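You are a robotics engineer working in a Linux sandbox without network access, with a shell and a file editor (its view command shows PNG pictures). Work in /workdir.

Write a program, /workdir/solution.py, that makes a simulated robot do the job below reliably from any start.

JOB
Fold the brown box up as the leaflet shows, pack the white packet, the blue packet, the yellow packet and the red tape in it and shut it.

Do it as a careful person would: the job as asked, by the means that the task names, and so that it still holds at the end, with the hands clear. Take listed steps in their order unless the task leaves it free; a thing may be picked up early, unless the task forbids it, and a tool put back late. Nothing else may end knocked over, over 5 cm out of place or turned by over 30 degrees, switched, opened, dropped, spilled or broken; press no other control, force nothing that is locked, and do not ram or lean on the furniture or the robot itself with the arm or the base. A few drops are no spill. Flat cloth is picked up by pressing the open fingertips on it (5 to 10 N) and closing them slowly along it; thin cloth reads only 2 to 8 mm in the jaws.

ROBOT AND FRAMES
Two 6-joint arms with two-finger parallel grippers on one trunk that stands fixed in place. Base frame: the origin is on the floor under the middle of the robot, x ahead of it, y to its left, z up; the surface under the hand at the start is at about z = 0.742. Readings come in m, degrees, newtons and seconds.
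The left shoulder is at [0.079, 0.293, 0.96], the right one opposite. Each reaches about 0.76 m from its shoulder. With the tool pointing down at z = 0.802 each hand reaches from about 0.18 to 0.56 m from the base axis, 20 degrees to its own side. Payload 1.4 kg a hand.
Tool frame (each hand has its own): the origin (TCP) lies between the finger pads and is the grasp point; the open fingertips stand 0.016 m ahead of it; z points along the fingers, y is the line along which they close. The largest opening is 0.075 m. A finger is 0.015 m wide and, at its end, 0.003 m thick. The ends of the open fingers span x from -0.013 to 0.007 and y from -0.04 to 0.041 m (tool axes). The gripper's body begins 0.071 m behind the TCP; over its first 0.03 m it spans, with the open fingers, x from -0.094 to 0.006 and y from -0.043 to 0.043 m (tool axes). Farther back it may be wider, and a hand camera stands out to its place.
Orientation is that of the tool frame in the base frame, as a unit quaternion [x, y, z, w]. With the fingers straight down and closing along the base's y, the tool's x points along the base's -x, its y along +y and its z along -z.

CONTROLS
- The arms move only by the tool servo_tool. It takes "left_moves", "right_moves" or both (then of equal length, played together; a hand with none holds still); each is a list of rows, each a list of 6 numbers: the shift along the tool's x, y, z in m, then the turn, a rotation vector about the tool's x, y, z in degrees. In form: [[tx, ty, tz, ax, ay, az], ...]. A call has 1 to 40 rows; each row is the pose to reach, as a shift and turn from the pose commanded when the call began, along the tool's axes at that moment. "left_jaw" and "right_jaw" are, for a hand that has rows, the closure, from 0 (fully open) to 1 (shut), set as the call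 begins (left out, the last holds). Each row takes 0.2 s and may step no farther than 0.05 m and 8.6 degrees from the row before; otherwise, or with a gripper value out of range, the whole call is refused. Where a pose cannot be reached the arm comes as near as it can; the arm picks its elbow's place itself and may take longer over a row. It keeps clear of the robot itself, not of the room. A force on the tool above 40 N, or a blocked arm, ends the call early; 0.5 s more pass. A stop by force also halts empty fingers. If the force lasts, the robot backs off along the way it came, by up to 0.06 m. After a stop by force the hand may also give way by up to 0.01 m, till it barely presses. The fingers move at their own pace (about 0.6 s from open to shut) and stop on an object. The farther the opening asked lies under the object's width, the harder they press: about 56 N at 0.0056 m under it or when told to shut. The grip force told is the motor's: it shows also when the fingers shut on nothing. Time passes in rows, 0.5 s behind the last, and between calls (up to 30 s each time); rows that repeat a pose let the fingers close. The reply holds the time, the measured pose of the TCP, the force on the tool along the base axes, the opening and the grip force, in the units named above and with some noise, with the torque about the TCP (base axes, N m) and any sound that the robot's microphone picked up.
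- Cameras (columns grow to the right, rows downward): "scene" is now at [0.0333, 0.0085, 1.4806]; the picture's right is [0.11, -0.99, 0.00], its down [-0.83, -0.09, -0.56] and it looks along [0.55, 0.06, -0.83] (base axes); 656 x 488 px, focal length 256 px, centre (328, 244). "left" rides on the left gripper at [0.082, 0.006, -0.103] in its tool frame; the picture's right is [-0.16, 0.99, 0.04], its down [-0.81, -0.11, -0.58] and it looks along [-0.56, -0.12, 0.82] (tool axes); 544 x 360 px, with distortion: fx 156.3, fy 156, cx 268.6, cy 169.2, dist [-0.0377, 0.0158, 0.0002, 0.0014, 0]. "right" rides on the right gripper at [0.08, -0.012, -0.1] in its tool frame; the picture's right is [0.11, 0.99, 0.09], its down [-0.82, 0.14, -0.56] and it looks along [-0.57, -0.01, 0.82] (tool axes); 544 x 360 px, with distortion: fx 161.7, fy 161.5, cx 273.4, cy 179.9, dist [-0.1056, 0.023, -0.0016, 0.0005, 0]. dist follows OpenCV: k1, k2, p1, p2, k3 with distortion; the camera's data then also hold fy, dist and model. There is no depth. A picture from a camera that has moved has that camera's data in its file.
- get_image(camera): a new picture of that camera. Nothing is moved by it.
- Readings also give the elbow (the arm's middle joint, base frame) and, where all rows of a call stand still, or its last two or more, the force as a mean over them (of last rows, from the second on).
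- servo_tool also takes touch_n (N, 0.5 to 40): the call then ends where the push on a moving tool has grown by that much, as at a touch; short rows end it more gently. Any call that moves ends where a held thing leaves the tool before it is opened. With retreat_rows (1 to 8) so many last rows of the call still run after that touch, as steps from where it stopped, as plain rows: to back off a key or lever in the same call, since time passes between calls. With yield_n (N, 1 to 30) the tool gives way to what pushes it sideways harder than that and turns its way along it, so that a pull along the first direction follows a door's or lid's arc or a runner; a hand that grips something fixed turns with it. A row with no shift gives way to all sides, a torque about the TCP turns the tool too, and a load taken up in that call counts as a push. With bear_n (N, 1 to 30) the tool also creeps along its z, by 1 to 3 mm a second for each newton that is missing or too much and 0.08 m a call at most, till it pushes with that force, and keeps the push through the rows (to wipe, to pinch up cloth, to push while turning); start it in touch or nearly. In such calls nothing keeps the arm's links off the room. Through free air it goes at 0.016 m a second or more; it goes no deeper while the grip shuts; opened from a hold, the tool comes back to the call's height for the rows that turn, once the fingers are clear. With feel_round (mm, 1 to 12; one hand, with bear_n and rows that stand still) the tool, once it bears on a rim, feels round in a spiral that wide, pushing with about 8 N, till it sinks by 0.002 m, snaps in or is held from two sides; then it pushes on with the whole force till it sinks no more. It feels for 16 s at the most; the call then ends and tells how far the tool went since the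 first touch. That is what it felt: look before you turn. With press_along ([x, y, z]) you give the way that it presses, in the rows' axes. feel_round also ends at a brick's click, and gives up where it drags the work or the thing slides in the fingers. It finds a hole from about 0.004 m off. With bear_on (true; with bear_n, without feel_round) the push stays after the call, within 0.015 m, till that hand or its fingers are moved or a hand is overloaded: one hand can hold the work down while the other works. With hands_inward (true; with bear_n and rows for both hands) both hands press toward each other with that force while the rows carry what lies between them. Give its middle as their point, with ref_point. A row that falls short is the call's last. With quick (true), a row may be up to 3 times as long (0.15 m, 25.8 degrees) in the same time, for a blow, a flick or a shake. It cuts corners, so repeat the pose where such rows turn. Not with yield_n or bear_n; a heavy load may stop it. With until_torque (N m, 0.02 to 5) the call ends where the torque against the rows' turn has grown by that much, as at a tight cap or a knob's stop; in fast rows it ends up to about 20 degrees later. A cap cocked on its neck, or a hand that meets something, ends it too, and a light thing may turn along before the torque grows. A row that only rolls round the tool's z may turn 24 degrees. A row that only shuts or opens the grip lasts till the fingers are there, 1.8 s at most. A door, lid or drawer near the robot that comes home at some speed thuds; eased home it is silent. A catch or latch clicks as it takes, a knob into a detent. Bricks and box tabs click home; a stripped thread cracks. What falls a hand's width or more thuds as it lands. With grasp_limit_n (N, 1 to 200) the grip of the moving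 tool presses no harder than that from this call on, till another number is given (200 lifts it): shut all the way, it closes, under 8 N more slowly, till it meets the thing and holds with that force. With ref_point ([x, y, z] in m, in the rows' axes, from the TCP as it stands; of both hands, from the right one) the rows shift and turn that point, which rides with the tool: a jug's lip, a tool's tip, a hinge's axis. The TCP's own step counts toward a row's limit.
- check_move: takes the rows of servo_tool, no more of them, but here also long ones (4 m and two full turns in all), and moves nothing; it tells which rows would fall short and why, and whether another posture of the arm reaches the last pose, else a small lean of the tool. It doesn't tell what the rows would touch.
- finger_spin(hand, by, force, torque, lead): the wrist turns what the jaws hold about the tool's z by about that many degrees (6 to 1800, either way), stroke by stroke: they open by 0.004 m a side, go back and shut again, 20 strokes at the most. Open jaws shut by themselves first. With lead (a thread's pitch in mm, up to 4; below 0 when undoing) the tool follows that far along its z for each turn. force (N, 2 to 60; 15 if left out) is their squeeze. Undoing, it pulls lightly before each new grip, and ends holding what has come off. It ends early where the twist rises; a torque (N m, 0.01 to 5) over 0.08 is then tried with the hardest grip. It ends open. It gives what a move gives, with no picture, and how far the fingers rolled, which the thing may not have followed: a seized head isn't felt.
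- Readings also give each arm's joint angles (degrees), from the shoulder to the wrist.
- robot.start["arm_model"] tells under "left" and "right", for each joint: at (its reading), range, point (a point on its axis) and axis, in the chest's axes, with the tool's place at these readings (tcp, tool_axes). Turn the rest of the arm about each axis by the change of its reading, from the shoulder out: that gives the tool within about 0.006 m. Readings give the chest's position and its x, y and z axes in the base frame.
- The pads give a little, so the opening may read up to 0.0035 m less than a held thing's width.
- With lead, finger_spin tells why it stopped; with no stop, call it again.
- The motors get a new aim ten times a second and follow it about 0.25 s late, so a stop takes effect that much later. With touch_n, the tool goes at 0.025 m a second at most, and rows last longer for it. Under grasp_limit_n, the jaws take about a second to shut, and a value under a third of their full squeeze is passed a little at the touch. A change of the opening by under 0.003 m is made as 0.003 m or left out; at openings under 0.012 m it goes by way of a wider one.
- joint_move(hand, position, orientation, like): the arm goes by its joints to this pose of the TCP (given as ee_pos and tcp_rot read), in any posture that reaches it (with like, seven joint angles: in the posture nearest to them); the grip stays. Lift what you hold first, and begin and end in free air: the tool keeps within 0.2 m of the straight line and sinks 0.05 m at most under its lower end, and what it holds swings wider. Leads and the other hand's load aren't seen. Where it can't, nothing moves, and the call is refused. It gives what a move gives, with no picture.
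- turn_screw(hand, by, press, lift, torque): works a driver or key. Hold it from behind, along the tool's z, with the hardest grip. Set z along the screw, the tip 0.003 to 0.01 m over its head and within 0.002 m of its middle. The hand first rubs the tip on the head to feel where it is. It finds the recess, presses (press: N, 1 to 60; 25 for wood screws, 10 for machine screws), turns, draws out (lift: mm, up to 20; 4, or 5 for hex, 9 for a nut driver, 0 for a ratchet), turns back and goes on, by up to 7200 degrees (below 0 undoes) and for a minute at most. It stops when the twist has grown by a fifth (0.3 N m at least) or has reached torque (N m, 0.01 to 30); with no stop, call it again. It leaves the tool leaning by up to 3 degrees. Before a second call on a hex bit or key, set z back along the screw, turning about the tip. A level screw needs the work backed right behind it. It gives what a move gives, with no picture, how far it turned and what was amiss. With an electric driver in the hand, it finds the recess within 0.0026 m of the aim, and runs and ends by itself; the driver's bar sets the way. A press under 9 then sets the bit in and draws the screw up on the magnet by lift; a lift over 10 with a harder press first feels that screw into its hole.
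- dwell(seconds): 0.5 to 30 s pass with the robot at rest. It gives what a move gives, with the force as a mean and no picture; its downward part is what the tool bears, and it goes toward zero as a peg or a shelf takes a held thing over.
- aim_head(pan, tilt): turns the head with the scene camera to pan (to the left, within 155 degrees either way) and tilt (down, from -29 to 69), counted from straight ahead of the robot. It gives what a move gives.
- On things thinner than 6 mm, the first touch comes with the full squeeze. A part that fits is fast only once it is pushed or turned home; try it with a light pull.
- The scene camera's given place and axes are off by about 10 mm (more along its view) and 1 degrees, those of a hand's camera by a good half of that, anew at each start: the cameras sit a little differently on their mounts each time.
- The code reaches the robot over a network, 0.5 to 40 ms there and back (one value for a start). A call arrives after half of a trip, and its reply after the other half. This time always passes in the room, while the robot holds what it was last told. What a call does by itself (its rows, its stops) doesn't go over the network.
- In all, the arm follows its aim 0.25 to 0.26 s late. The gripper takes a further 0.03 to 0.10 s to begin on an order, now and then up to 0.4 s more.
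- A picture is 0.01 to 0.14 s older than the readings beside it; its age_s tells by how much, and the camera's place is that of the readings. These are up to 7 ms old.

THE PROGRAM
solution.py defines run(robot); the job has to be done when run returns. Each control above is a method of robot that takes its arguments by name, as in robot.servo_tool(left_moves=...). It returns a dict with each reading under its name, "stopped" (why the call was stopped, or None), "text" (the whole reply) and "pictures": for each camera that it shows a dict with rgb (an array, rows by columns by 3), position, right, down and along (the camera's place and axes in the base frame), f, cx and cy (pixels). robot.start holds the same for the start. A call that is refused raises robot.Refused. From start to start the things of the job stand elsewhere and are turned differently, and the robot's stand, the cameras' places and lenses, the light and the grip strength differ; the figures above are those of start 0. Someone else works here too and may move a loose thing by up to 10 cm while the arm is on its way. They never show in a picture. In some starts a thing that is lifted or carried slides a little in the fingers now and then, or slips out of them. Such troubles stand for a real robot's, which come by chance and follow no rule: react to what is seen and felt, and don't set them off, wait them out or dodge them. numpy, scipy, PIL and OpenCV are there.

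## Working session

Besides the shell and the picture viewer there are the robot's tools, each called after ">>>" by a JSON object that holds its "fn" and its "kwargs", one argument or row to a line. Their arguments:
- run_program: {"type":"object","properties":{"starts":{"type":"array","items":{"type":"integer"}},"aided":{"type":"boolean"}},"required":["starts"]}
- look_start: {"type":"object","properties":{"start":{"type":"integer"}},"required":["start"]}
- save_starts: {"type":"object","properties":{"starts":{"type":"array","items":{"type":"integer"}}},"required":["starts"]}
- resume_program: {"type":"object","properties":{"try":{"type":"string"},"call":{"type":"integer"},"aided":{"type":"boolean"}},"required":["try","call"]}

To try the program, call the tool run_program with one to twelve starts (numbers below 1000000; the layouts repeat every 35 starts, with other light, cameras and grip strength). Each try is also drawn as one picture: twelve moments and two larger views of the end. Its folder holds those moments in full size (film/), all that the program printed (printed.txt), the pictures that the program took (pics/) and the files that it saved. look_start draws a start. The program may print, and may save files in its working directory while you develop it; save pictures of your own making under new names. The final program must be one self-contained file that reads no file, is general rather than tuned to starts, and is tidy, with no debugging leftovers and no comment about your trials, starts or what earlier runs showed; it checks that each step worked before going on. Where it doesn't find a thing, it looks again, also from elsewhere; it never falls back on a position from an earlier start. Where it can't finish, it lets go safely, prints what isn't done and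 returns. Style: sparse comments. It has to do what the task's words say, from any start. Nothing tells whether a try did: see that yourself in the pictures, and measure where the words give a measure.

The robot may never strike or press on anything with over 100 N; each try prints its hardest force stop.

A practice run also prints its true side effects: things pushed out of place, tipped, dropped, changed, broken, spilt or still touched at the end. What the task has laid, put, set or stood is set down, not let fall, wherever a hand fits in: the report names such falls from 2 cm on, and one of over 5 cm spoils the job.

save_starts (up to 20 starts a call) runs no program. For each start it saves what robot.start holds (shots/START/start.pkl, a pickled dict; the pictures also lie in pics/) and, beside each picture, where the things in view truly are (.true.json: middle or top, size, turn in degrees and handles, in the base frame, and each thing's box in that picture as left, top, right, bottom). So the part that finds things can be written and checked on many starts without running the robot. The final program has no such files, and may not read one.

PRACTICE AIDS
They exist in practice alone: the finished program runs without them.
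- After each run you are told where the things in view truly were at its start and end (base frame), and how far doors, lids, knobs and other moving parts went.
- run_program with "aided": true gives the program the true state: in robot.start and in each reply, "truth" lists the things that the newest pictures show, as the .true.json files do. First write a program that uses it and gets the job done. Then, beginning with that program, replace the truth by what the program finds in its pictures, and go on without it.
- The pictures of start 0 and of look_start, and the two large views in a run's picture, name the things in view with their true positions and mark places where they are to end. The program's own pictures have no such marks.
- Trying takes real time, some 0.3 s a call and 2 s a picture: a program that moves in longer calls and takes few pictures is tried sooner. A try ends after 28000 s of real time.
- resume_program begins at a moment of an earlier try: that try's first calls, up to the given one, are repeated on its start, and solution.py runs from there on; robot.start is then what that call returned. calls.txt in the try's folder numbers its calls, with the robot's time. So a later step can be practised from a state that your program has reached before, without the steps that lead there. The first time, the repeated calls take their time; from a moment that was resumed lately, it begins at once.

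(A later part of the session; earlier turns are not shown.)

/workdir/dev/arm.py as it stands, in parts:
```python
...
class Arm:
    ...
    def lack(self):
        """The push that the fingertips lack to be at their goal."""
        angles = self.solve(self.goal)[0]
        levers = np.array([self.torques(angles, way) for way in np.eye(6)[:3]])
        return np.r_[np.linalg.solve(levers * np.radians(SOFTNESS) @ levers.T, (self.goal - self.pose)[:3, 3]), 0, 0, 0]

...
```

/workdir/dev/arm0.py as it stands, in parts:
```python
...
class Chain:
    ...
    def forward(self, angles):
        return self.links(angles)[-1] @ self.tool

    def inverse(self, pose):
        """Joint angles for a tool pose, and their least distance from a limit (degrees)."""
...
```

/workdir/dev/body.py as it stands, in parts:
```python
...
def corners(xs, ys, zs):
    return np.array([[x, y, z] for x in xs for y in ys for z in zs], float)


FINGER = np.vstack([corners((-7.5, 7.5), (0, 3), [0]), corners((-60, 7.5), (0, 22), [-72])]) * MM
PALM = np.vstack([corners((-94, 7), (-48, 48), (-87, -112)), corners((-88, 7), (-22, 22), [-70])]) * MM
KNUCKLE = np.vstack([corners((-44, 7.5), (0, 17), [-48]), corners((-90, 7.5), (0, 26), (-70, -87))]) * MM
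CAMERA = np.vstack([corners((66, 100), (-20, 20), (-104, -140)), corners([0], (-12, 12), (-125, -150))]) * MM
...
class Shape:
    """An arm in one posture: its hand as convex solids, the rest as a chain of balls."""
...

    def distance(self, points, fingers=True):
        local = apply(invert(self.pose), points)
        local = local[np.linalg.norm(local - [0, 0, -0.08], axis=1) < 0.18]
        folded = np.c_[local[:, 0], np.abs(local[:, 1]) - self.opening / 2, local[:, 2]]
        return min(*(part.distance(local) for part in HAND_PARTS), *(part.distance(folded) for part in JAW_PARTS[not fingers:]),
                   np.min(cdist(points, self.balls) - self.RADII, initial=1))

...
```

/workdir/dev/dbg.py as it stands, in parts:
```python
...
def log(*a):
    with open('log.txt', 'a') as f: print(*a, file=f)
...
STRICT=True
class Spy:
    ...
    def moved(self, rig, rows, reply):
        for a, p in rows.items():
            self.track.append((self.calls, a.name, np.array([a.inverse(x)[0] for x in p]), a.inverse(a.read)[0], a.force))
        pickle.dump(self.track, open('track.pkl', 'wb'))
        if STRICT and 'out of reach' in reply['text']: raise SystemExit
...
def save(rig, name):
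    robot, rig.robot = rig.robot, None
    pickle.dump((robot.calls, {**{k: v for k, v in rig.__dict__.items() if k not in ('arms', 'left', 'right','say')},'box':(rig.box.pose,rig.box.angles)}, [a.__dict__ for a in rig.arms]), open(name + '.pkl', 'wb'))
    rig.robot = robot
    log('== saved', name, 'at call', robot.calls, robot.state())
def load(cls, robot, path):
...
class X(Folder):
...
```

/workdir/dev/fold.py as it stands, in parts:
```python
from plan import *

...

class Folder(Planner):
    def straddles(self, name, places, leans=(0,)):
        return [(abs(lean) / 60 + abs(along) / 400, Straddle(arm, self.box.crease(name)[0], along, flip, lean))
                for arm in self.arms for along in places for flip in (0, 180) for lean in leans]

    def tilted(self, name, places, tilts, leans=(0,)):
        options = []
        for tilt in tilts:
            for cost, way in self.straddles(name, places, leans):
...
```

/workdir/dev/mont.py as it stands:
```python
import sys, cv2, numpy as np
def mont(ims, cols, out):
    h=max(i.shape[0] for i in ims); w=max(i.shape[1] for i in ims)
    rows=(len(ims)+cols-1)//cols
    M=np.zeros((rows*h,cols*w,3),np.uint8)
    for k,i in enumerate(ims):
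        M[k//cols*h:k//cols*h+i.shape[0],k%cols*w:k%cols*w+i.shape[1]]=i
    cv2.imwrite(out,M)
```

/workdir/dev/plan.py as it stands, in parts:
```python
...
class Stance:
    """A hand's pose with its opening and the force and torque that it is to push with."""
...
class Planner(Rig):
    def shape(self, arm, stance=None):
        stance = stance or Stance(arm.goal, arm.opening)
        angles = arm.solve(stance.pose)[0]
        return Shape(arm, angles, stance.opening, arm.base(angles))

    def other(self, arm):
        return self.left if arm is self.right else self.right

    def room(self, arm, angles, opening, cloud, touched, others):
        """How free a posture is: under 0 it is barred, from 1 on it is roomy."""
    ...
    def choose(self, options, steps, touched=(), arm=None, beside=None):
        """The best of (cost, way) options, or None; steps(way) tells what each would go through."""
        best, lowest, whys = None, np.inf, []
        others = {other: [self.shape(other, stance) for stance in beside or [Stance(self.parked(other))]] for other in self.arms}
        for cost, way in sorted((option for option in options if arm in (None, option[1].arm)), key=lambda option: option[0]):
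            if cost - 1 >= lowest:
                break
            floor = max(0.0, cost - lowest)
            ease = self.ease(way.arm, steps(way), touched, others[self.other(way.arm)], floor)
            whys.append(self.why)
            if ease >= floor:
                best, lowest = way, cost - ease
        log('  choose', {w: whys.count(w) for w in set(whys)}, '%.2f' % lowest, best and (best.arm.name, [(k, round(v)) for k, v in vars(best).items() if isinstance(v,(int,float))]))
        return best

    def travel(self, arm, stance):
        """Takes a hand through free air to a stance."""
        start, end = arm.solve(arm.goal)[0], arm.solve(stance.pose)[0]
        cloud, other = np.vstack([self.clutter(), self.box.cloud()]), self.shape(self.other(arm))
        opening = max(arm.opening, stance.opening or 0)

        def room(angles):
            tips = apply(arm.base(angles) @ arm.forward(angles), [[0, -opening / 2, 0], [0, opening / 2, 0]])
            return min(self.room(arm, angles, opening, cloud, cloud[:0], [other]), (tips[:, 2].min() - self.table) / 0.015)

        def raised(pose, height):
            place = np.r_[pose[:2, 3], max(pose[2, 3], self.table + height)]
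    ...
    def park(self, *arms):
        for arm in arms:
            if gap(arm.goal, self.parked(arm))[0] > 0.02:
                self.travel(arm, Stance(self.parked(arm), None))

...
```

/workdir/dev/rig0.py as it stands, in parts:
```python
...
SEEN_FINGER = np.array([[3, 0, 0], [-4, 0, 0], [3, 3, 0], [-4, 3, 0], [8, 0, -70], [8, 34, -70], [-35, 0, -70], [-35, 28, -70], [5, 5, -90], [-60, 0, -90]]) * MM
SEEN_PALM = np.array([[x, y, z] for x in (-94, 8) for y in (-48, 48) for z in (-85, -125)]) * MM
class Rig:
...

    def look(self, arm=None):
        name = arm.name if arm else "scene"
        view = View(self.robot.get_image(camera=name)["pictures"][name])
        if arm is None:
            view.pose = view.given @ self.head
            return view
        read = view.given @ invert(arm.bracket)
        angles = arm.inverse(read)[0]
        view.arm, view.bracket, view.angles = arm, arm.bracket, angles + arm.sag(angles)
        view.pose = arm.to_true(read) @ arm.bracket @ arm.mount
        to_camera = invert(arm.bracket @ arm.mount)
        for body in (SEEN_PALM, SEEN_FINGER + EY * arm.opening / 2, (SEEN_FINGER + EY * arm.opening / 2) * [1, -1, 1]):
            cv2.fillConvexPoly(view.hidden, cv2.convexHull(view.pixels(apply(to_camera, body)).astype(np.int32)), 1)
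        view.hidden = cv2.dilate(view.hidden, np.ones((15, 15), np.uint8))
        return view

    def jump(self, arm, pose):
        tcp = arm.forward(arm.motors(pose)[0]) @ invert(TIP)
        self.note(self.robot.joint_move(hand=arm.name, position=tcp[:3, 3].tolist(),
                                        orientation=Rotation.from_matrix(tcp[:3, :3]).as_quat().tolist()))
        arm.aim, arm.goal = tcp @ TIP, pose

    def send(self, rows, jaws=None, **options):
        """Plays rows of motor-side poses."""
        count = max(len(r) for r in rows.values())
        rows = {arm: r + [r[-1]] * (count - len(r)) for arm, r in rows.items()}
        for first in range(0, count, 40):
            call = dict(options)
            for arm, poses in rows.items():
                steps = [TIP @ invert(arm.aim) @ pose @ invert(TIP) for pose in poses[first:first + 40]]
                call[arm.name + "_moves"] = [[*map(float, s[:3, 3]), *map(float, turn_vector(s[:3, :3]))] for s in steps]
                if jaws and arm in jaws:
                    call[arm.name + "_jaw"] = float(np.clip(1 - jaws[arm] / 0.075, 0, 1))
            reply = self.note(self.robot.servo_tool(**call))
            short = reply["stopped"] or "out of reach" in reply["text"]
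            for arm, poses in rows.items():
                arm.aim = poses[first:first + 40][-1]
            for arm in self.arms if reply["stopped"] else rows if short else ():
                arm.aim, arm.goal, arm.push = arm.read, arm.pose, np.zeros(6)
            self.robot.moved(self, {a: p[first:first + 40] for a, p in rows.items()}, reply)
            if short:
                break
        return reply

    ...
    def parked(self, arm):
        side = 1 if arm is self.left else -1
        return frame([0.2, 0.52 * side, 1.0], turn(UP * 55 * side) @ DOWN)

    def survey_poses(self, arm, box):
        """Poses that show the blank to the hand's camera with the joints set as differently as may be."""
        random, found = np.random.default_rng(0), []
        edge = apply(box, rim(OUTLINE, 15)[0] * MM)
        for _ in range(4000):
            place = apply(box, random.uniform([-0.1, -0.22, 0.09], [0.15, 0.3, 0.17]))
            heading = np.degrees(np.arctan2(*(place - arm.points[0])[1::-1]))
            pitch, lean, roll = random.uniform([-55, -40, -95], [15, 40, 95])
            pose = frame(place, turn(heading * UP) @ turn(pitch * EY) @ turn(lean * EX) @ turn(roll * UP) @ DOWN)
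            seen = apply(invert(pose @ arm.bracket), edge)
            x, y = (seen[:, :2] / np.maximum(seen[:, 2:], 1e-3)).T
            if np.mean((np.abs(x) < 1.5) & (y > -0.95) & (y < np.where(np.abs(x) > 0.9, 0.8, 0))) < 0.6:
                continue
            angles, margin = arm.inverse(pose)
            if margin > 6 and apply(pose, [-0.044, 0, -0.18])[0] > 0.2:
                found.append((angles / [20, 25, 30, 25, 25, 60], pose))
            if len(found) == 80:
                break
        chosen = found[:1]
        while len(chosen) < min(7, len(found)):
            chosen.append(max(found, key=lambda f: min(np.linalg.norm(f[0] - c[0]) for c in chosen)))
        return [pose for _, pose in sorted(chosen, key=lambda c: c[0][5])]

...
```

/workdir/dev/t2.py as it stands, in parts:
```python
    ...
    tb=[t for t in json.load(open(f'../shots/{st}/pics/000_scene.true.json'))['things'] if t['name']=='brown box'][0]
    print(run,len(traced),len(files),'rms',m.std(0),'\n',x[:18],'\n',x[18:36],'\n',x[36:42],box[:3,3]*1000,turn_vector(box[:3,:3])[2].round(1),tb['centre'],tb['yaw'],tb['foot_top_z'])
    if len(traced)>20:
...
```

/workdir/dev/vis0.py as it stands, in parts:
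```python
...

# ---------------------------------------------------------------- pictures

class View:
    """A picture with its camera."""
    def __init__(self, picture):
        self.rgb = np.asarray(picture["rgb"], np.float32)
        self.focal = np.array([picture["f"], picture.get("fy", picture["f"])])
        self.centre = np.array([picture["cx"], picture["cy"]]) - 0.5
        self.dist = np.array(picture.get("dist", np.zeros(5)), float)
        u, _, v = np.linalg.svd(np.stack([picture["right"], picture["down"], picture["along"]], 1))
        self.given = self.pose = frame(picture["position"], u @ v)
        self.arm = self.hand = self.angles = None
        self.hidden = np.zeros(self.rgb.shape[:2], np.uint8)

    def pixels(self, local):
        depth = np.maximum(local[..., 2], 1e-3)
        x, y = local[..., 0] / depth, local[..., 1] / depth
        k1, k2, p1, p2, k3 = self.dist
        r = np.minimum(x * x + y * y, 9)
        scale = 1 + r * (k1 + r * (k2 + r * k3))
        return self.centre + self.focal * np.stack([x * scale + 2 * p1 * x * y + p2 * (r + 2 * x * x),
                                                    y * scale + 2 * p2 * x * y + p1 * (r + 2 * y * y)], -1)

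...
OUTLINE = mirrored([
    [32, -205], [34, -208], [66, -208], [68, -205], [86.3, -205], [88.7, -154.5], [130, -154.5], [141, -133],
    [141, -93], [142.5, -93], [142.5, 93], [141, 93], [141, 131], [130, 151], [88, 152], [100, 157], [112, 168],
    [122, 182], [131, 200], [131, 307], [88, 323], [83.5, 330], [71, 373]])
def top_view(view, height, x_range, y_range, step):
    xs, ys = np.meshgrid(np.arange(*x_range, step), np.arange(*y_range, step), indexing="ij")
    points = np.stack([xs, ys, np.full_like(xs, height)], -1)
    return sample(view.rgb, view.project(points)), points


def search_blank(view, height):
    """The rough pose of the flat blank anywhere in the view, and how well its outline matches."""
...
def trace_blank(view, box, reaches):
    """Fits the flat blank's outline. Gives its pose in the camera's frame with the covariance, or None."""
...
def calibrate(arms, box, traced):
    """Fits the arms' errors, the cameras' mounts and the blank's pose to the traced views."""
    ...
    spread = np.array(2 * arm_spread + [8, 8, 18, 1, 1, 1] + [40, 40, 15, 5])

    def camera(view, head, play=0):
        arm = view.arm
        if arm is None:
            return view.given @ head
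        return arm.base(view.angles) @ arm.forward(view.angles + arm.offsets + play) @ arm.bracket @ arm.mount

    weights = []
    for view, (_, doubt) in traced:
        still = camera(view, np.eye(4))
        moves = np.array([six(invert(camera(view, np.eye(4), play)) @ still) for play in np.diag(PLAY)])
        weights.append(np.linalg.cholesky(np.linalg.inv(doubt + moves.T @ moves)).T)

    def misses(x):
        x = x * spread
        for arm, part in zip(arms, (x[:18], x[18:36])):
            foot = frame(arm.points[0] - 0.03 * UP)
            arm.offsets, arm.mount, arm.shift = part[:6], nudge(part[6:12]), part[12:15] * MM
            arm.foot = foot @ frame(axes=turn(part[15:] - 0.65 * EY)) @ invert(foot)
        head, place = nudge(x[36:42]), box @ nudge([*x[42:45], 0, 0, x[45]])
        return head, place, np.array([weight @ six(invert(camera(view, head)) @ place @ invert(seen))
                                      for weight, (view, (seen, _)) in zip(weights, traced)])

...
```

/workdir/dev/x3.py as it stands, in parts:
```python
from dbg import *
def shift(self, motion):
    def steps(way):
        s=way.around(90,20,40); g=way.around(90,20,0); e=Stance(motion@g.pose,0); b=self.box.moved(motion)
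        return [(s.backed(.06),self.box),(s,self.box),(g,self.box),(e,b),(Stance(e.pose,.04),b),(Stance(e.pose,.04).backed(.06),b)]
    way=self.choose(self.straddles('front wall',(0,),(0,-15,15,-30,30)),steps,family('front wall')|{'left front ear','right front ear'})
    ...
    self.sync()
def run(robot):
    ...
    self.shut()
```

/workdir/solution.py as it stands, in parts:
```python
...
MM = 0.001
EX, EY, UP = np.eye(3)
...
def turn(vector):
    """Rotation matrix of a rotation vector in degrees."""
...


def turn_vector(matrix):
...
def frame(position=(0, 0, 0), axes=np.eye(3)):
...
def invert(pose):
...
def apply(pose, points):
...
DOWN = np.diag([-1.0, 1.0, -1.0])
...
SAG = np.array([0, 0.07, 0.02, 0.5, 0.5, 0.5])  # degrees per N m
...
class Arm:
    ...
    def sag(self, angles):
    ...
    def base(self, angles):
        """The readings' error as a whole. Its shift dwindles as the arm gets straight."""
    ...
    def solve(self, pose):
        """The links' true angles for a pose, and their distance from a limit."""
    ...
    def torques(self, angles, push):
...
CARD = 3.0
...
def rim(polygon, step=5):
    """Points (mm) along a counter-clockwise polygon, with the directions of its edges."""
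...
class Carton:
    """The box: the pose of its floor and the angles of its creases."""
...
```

View /workdir/view/a.png

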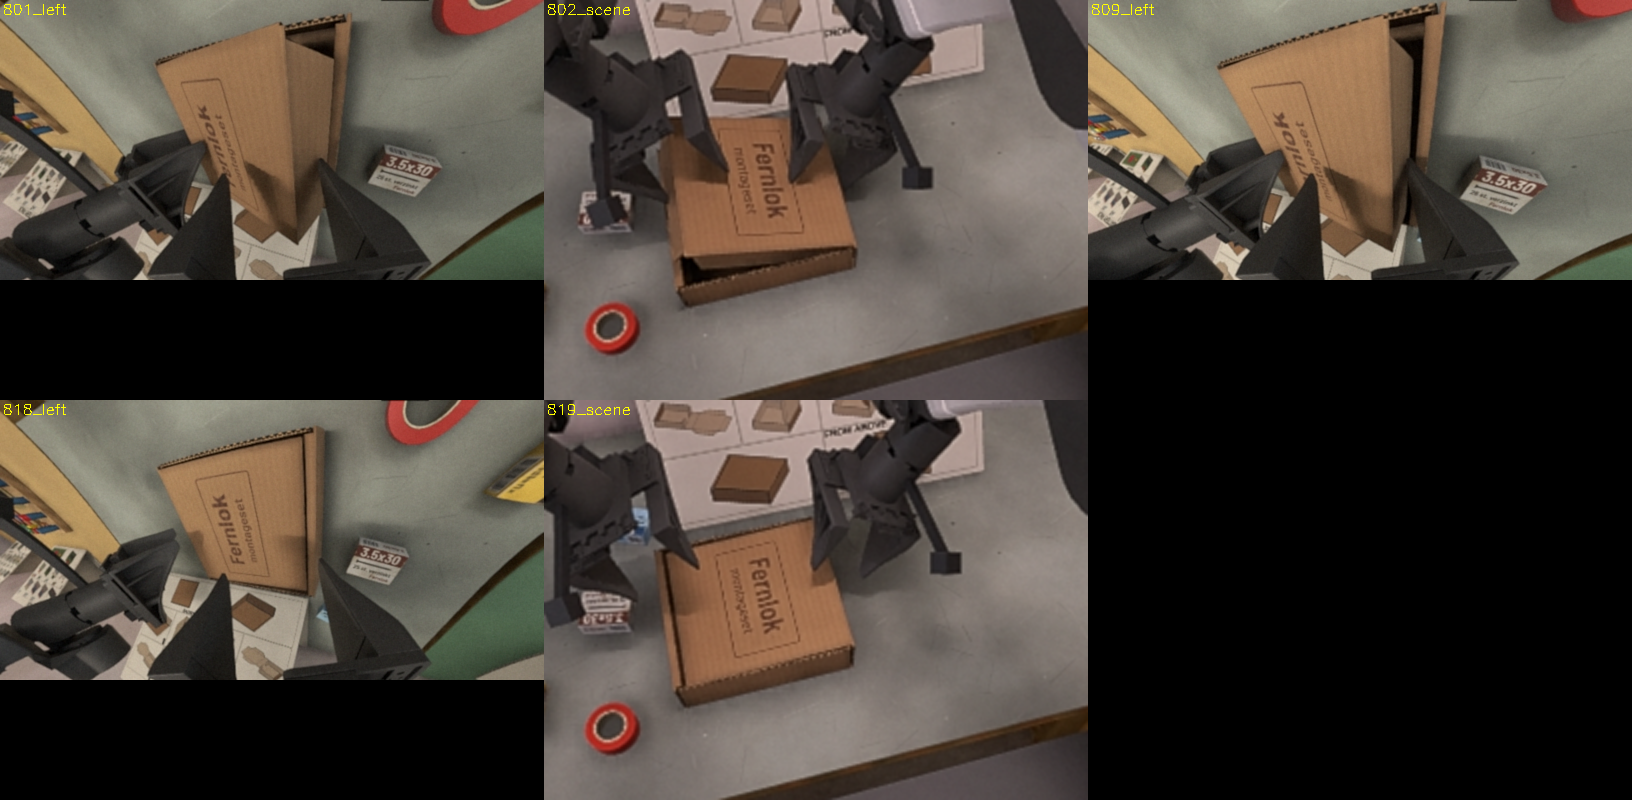

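```bash
cd /workdir
cd dev && cat > t11.py <<'E'
from vis0 import *
import pickle, json
from mont import mont
import sys
ims=[]
for s in range(int(sys.argv[1]),int(sys.argv[2])):
    st=pickle.load(open(f'../shots/{s}/start.pkl','rb')); v=View(st['pictures']['scene'])
    T=json.load(open(f'../shots/{s}/pics/000_scene.true.json'))['things']
    z=[t for t in T if 'packet' in t['name']][0]['foot_top_z'][0]
    im,_=top_view(v,z,(0.1,0.95),(-0.75,0.5),.003); im=np.ascontiguousarray(np.clip(im*1.3,0,255)[::-1,::-1,::-1].astype(np.uint8))
    P=lambda x,y:(int((0.5-y)/.003),int((.95-x)/.003))
    for y in(-.293,.293): cv2.circle(im,P(.06,y),int(.52/.003),(0,255,255),1)
    cv2.circle(im,P(.06,.293),int(.67/.003),(255,255,0),1)
    cv2.putText(im,str(s),(2,22),0,.8,(0,0,255),2); ims.append(im)
mont(ims,4,'/workdir/view/a.png')
E
OMP_NUM_THREADS=1 python3 t11.py 0 20; cp ../view/a.png ../view/b.png; OMP_NUM_THREADS=1 python3 t11.py 20 35
```

```text
(no output)
```

View /workdir/view/b.png

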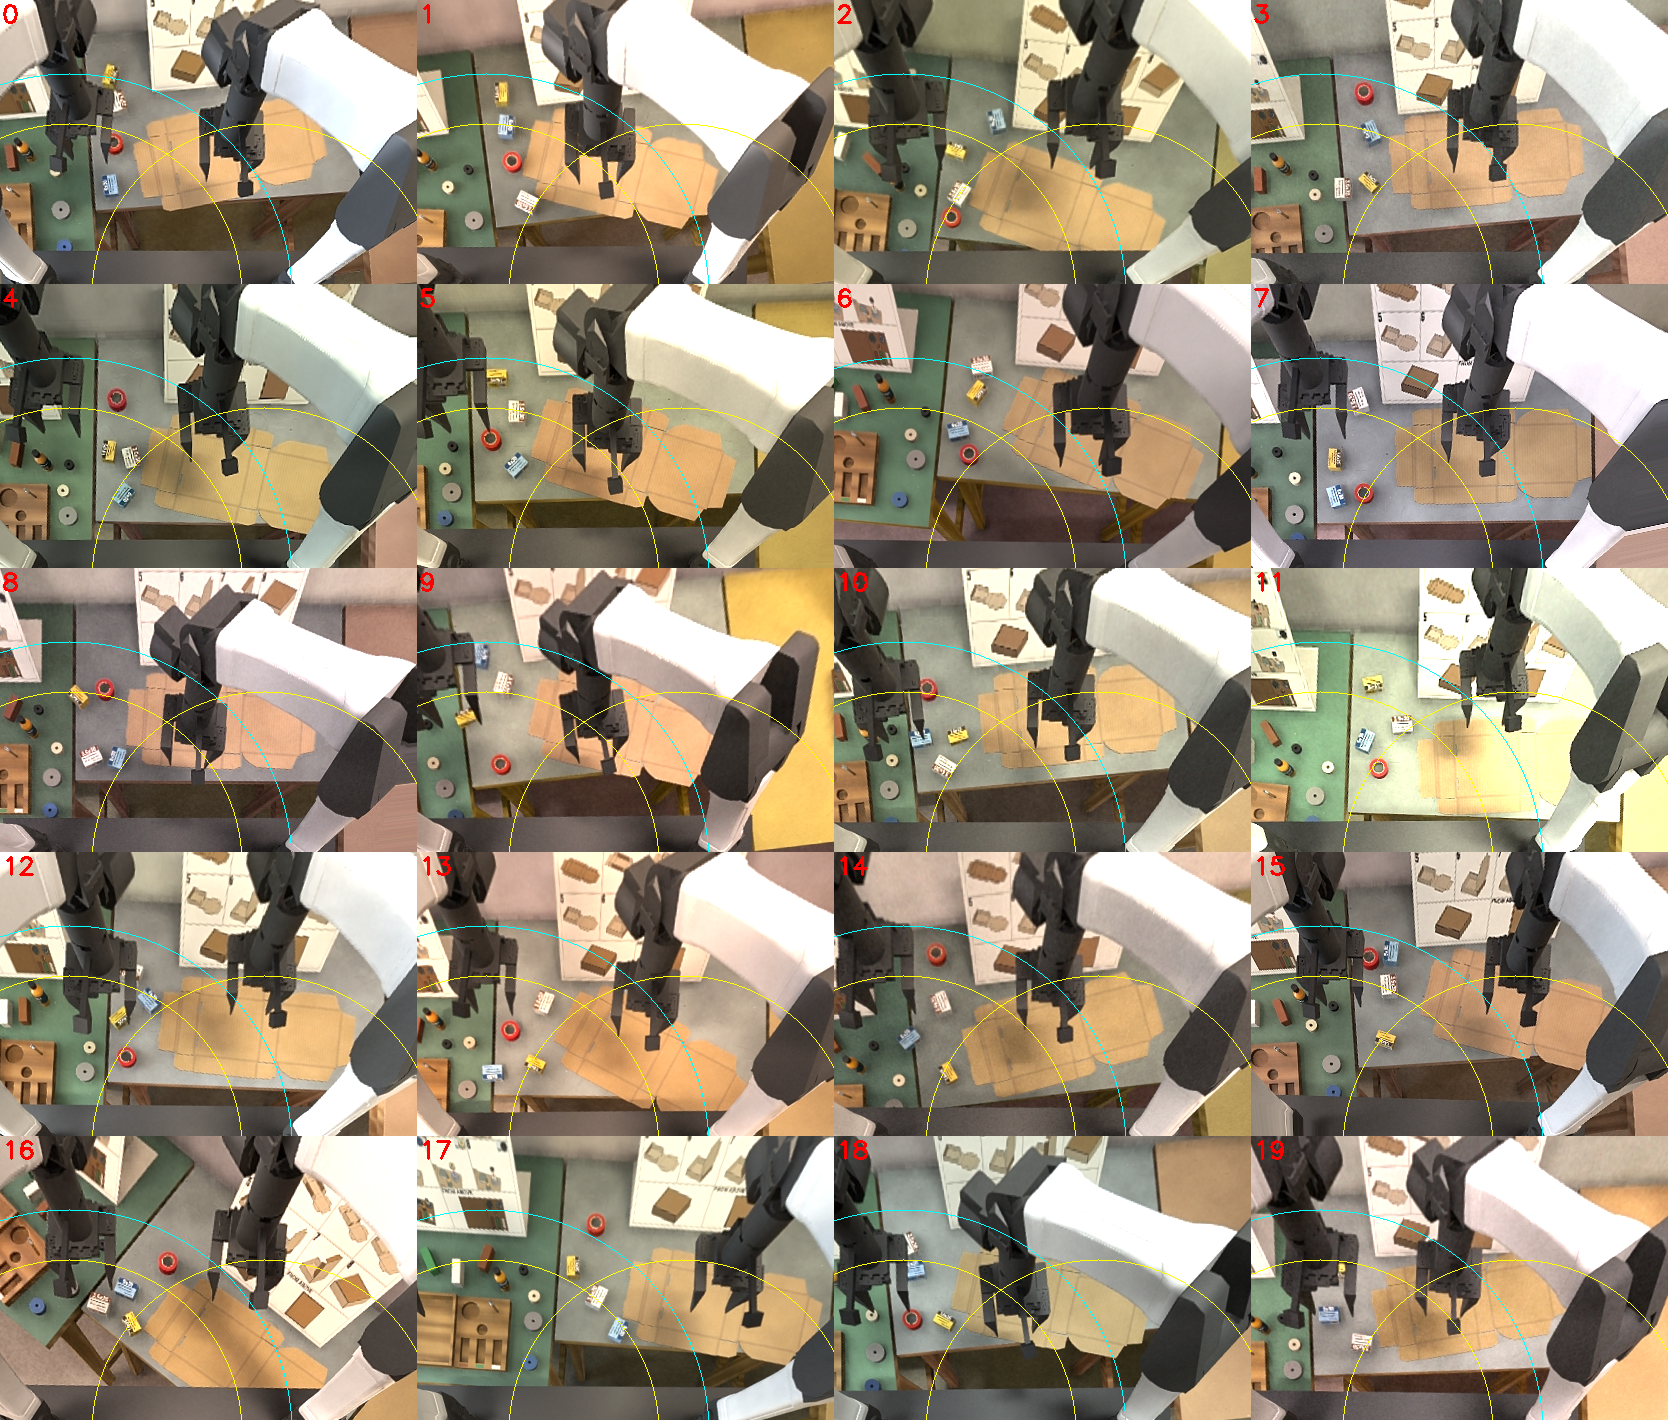

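View /workdir/view/a.png

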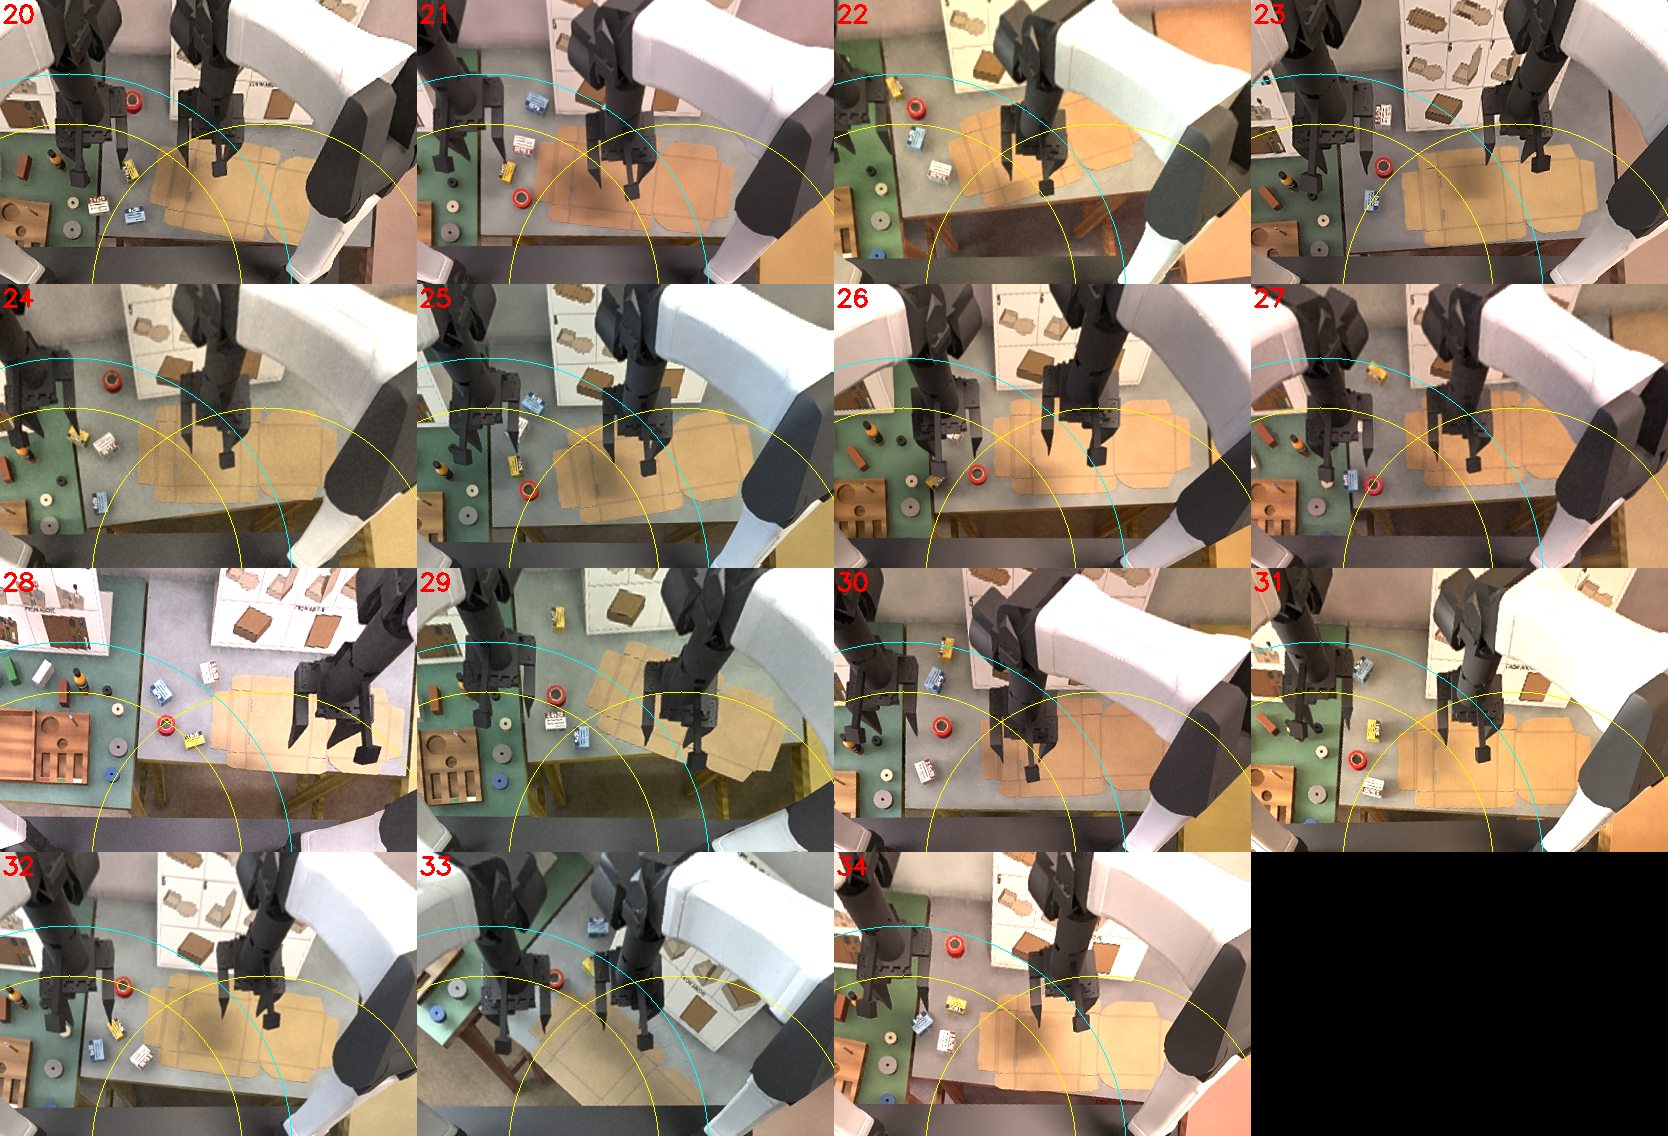

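>>> {"fn": "save_starts", "kwargs": {
  "starts": [35,36,51,63,70]
}}

```text
shots/35: start.pkl, pics/000_scene.true.json, pics/000_right.true.json, pics/000_left.true.json
shots/36: start.pkl, pics/000_scene.true.json, pics/000_right.true.json, pics/000_left.true.json
shots/51: start.pkl, pics/000_scene.true.json, pics/000_right.true.json, pics/000_left.true.json
shots/63: start.pkl, pics/000_scene.true.json, pics/000_right.true.json, pics/000_left.true.json
shots/70: start.pkl, pics/000_scene.true.json, pics/000_right.true.json, pics/000_left.true.json
```

```bash
cd /workdir/dev && cat > t12.py <<'E'
import json,glob,numpy as np
for s in list(range(35))+[35,70,36,51,63]:
    T={}
    for f in glob.glob(f'../shots/{s}/pics/*.true.json'): T.update({t['name']:t for t in json.load(open(f))['things']})
    b=T.get('brown box'); l=T.get('box leaflet')
    print(s,b and (b['centre'][:2],b['yaw']),' '.join('%s%.2f,%.2f(%.2f)'%(n[0],*T[n]['centre'][:2],np.hypot(T[n]['centre'][0]-.06,T[n]['centre'][1]-.293))+('T' if T[n]['tilt'] else '') for n in ('white packet','blue packet','yellow packet','red tape') if n in T), l and (l['centre'],l['yaw'],l['size']) or '')
E
python3 t12.py
```

```text
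0 ([0.477, -0.112], -168.0) w0.64,0.15(0.59) b0.38,0.17(0.35) y0.72,0.17(0.67) r0.51,0.16(0.47) 
1 ([0.445, -0.045], 166.0) w0.32,0.16(0.30) b0.55,0.22(0.50) y0.65,0.23(0.59) r0.44,0.20(0.40) 
2 ([0.343, -0.131], 160.0) w0.36,0.11(0.35) b0.57,0.00(0.59) y0.49,0.12(0.46) r0.29,0.14(0.28) 
3 ([0.469, -0.127], -176.0) w0.38,0.22(0.32) b0.54,0.14(0.51) y0.40,0.14(0.37) r0.66,0.15(0.62) 
4 ([0.393, -0.143], 168.0) w0.42,0.10(0.41) b0.31,0.12(0.31) y0.44,0.17(0.40) r0.59,0.14(0.55) 
5 ([0.421, -0.077], 163.0) w0.52,0.18(0.47) b0.37,0.18(0.33) y0.62,0.23(0.56) r0.44,0.25(0.38) 
6 ([0.527, -0.214], 158.0) w0.70,0.07(0.68) b0.51,0.13(0.48) y0.62,0.08(0.60) r0.44,0.10(0.43) 
7 ([0.437, -0.133], -179.0) w0.59,0.18(0.54) b0.31,0.24(0.25) y0.42,0.25(0.36) r0.32,0.16(0.29) 
8 ([0.487, -0.079], 177.0) w0.37,0.23(0.32) b0.37,0.15(0.34) y0.56,0.27(0.50) r0.58,0.19(0.53) 
9 ([0.476, -0.06], 167.0) w0.58,0.22(0.52) b0.67,0.29(0.61) y0.49,0.34(0.43) r0.34,0.24(0.29) 
10 ([0.502, -0.147], -174.0) w0.35,0.16(0.32) b0.43,0.23(0.38) y0.44,0.12(0.42) r0.57,0.21(0.52) 
11 ([0.353, -0.222], -178.0) w0.47,0.03(0.49) b0.42,0.14(0.39) y0.59,0.12(0.56) r0.34,0.10(0.34) 
12 ([0.423, -0.181], 175.0) w0.57,0.11(0.55) b0.49,0.06(0.50) y0.44,0.14(0.41) r0.33,0.12(0.32) 
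13 ([0.384, -0.126], 151.0) w0.51,0.12(0.49) b0.30,0.27(0.25) y0.33,0.15(0.31) r0.43,0.22(0.38) 
14 ([0.387, -0.088], -165.0) w0.49,0.19(0.44) b0.39,0.28(0.33) y0.28,0.17(0.26) r0.64,0.20(0.58) 
15 ([0.485, -0.212], 167.0) w0.52,0.10(0.50) b0.62,0.10(0.59) y0.36,0.11(0.35) r0.60,0.16(0.56) 
16 ([0.315, -0.138], 146.0) w0.43,0.20(0.38) b0.47,0.13(0.44) y0.37,0.11(0.36) r0.55,0.01(0.56) 
17 ([0.442, -0.321], 169.0) w0.45,-0.03(0.50) b0.35,-0.09(0.49) y0.54,0.04(0.54) r0.66,-0.02(0.68) 
18 ([0.468, -0.077], 167.0) w0.61,0.26(0.55) b0.54,0.24(0.48) y0.39,0.16(0.35) r0.39,0.25(0.33) 
19 ([0.443, -0.089], -170.0) w0.33,0.15(0.30) b0.41,0.25(0.35) y0.54,0.23(0.48) r0.62,0.20(0.57) 
20 ([0.367, -0.163], 169.0) w0.31,0.20(0.27) b0.28,0.10(0.29) y0.41,0.11(0.39) r0.61,0.10(0.59) 
21 ([0.386, -0.063], 173.0) w0.47,0.17(0.43) b0.59,0.14(0.56) y0.40,0.22(0.35) r0.32,0.18(0.29) 
22 ([0.511, -0.081], -163.0) w0.44,0.16(0.40) b0.54,0.23(0.48) y0.69,0.29(0.63) r0.63,0.23(0.57) 
23 ([0.367, -0.153], -175.0) w0.60,0.11(0.57) b0.35,0.14(0.32) y0.56,0.23(0.50) r0.45,0.11(0.43) 
24 ([0.419, -0.126], 179.0) w0.44,0.17(0.40) b0.27,0.19(0.24) y0.47,0.25(0.41) r0.63,0.15(0.59) 
25 ([0.406, -0.119], -171.0) w0.52,0.20(0.47) b0.59,0.15(0.55) y0.41,0.20(0.36) r0.34,0.16(0.31) 
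26 ([0.463, -0.198], -179.0) w0.50,0.12(0.47) b0.62,0.08(0.60) y0.36,0.17(0.32) r0.37,0.06(0.39) 
27 ([0.485, -0.175], -177.0) w0.52,0.15(0.48) b0.35,0.19(0.31) y0.67,0.12(0.64) r0.34,0.13(0.32) 
28 ([0.477, -0.332], 177.0) w0.62,-0.12(0.69) b0.56,0.03(0.57) y0.42,-0.07(0.51) r0.47,0.01(0.49) 
29 ([0.525, -0.228], 160.0) w0.46,0.08(0.45) b0.41,0.01(0.46) y0.75,0.07(0.72) r0.53,0.08(0.52) 
30 ([0.391, -0.142], -179.0) w0.32,0.22(0.27) b0.58,0.19(0.53) y0.67,0.16(0.63) r0.45,0.17(0.41) 
31 ([0.369, -0.142], 179.0) w0.29,0.14(0.28) b0.64,0.16(0.60) y0.46,0.13(0.43) r0.37,0.18(0.33) 
32 ([0.433, -0.158], 171.0) w0.33,0.06(0.36) b0.35,0.19(0.31) y0.42,0.13(0.39) r0.54,0.11(0.52) 
33 ([0.337, -0.055], 137.0) w0.51,0.25(0.45) b0.70,-0.05(0.73) y0.59,-0.04(0.62) r0.56,0.07(0.54) 
34 ([0.373, -0.134], 179.0) w0.37,0.16(0.34) b0.42,0.24(0.37) y0.48,0.14(0.44) r0.65,0.14(0.61) 
35 ([0.477, -0.112], -168.0) w0.64,0.15(0.59) b0.38,0.17(0.35) y0.72,0.17(0.67) r0.51,0.16(0.47) 
70 ([0.477, -0.112], -168.0) w0.64,0.15(0.59) b0.38,0.17(0.35) y0.72,0.17(0.67) r0.51,0.16(0.47) 
36 ([0.445, -0.045], 166.0) w0.32,0.16(0.30) b0.55,0.22(0.50) y0.65,0.23(0.59) r0.44,0.20(0.40) 
51 ([0.315, -0.138], 146.0) w0.43,0.20(0.38) b0.47,0.13(0.44) y0.37,0.11(0.36) r0.55,0.01(0.56) 
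63 ([0.477, -0.332], 176.0) w0.62,-0.12(0.69) b0.56,0.03(0.57) y0.42,-0.07(0.51) r0.47,0.01(0.49) 
```

```bash
cd /workdir/dev && mkdir -p old && cp rig0.py plan.py fold.py dbg.py x5.py x6.py old/ && mv arm0.py cal*.py cal*.pkl t[1-9].py t10.py x1.py x2.py x3.py x4.py x_cal.py geo.py cam.py old/ && python3 - <<'E'
s=open('rig0.py').read()
a=s.index("    def look(self"); b=s.index("    def jump(")
s=s[:a]+'''    def shape(self, arm, pose, opening):
        angles = arm.solve(pose)[0]
        return Shape(arm, angles, opening, arm.base(angles))

    def look(self, arm=None):
        name = arm.name if arm else "scene"
        view = View(self.robot.get_image(camera=name)["pictures"][name])
        if arm:
            angles = arm.inverse(view.given @ invert(arm.bracket))[0]
            view.arm, view.angles = arm, angles + arm.sag(angles) - SAG * arm.torques(angles, arm.push)
        view.pose = view.placed(self.head)
        for other in self.arms:
            if other is arm:
                finger = SEEN_FINGER + EY * arm.opening / 2
                for body in (SEEN_PALM, finger, finger * [1, -1, 1]):
                    view.hide(apply(invert(arm.bracket @ arm.mount), body))
            else:
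                for body in self.shape(other, other.pose, other.opening).bodies():
                    view.hide(apply(invert(view.pose), body))
        return view

'''+s[b:s.index("    def survey_poses")].rstrip()+'\n'
s=s.replace("self.robot.moved(self, {a: p[first:first + 40] for a, p in rows.items()}, reply)","self.robot.moved(self, {a: p[first:first + 40] for a, p in rows.items()}, reply)  #D")
open('rig0.py','w').write(s)

s=open('vis0.py').read()
s=s.replace("self.arm = self.hand = self.angles = None","self.arm = self.angles = None")
s=s.replace('''    def pixels(self, local):''','''    def placed(self, head, play=0):
        """The camera's true pose."""
        arm = self.arm
        if arm is None:
            return self.given @ head
        return arm.base(self.angles) @ arm.forward(self.angles + arm.offsets + play) @ arm.bracket @ arm.mount

    def hide(self, body):
        """Masks a convex body, given in the camera's frame."""
        ahead = body[np.hypot(body[:, 0], body[:, 1]) < 3 * body[:, 2]]
        if len(ahead) > 2:
            hull = cv2.convexHull(self.pixels(ahead).astype(np.int32))
            cv2.fillConvexPoly(self.hidden, hull, 1)
            cv2.polylines(self.hidden, [hull], True, 1, 14 if self.arm else 5)

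    def pixels(self, local):''')
a=s.index("    def camera(view, head"); b=s.index("    weights = []")
s=s[:a]+s[b:]
s=s.replace("camera(view, np.eye(4), play)","view.placed(np.eye(4), play)").replace("camera(view, np.eye(4))","view.placed(np.eye(4))").replace("camera(view, head)","view.placed(head)")
open('vis0.py','w').write(s)

s=open('body.py').read()
s=s.replace('''    def distance(self, points, fingers=True):''','''    def bodies(self):
        """Convex bodies that cover the arm."""
        cube = corners((-1, 1), (-1, 1), (-1, 1)) * 0.034
        jaws = [(part + EY * self.opening / 2) * [1, sign, 1] for part in (FINGER, KNUCKLE) for sign in (1, -1)]
        return [apply(self.pose, part) for part in (*jaws, PALM, CAMERA)] + \\
            [np.vstack([self.balls[a] + cube, self.balls[b] + cube]) for a, b in ((0, 6), (6, 7), (7, 13), (13, 19), (18, 19), (17, 16))]

    def distance(self, points, fingers=True):''')
open('body.py','w').write(s)

s=open('plan.py').read()
a=s.index("    def shape(self"); b=s.index("    def other(")
s=s[:a]+s[b:]
s=s.replace("self.shape(other, stance)","self.shape(other, stance.pose, stance.opening)").replace("self.shape(self.other(arm))","self.shape(self.other(arm), self.other(arm).goal, self.other(arm).opening)")
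open('plan.py','w').write(s)
E
cat > survey.py <<'E'
from plan import *

# ---------------------------------------------------------------- looking


class Watcher(Planner):
    def survey_poses(self, arm):
        """Poses that show the blank to the hand's camera with the joints set as differently as may be."""
        random, found, box = np.random.default_rng(0), [], self.box.pose
        edge = apply(box, rim(OUTLINE, 15)[0] * MM)
        others = [self.shape(self.other(arm), self.parked(self.other(arm)), 0.075)]
        for tries in range(8000):
            place = apply(box, random.uniform([-0.1, -0.3, 0.09], [0.18, 0.3, 0.18]))
            heading = np.degrees(np.arctan2(*(place - arm.points[0])[1::-1]))
            pitch, lean, roll = random.uniform([-55, -40, -95], [15, 40, 95])
            pose = frame(place, turn(heading * UP) @ turn(pitch * EY) @ turn(lean * EX) @ turn(roll * UP) @ DOWN)
            seen = apply(invert(pose @ arm.bracket), edge)
            x, y = (seen[:, :2] / np.maximum(seen[:, 2:], 1e-3)).T
            if np.mean((np.abs(x) < 1.5) & (y > -0.95) & (y < np.where(np.abs(x) > 0.9, 0.8, 0))) < 0.62 - tries / 50000:
                continue
            angles, margin = arm.inverse(pose)
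            if margin > 6 and self.room(arm, angles, 0.075, edge, edge, others) > 1.3:
                found.append((angles / [20, 25, 30, 25, 25, 60], pose))
            if len(found) == 80:
                break
        chosen = found[:1]
        while len(chosen) < min(7, len(found)):
            chosen.append(max(found, key=lambda f: min(np.linalg.norm(f[0] - c[0]) for c in chosen)))
        return [pose for _, pose in sorted(chosen, key=lambda c: c[0][5])]

    def survey(self):
        """Finds the blank and uses it as a target to calibrate the arms and cameras."""
        for arm in self.arms:
            self.jump(arm, arm.forward(np.r_[arm.inverse(arm.read)[0][0], arm.inverse(self.parked(arm))[0][1:]]))
            self.jump(arm, self.parked(arm))
        self.robot.aim_head(pan=-15, tilt=60)
        views = [self.look()]
        box, score = search_blank(views[0], 0.7435)
        self.box, self.table = Carton(box), box[2, 3]
        self.leaflet = apply(box, [[-0.15 - 0.4 * z, y, z] for y in np.arange(-0.3, 0.45, 0.02) for z in np.arange(0, 0.28, 0.02)])
        for arm in self.arms:
            for pose in self.survey_poses(arm):
                self.travel(arm, Stance(pose, 0.075))
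                views.append(self.look(arm))
            self.park(arm)
        for reaches in ((30, 25, 16, 10, 6, 3, 2), (12, 6, 3, 2, 2)):
            traced = [(view, trace_blank(view, box, reaches if view.arm else (5, 3, 2))) for view in views]
            self.head, box, misses, x = calibrate(self.arms, box, [t for t in traced if t[1]])
            for view in views:
                view.pose = view.placed(self.head)
        self.box, self.table = Carton(box), box[2, 3] - CARD / 2 * MM
        for arm in self.arms:
            arm.goal = arm.pose
        log('survey %.2f' % score, ''.join('01'[t[1] is not None] for t in traced), np.abs(misses).max(1), '\n', x[:18], '\n', x[18:36], '\n', x[36:42], box[:3, 3] * 1000, turn_vector(box[:3, :3]))  #D
        return views
E
sed -i 's/^from plan import \*/from survey import */; s/^class Folder(Planner)/class Folder(Watcher)/' fold.py
echo 'cd /workdir/dev; python3 build.py kin arm body carton vis0 rig0 plan survey fold dbg $1 && python3 -m pyflakes /workdir/solution.py 2>/dev/null | head; python3 -c "import ast;ast.parse(open(\"/workdir/solution.py\").read())"' > b.sh
cat >> dbg.py <<'E'
def pack_view(v): return dict(rgb=v.rgb.astype(np.uint8),focal=v.focal,centre=v.centre,dist=v.dist,given=v.given,pose=v.pose,arm=v.arm and v.arm.name,angles=v.angles,hidden=np.packbits(v.hidden))
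def unpack_view(d):
    v=View.__new__(View); v.__dict__.update(d); v.rgb=v.rgb.astype(np.float32); v.hidden=np.unpackbits(v.hidden).reshape(v.rgb.shape[:2]); return v
E
cat > x1.py <<'E'
from dbg import *
def run(robot):
    global STRICT; STRICT=False
    rig=X(Spy(robot)); rig.things={'x':np.zeros((0,3))}
    views=rig.survey(); save(rig,'survey')
    pickle.dump(([pack_view(v) for v in views],rig.robot.known),open('views.pkl','wb'))
E
bash b.sh x1
```

```text
(no output)
```

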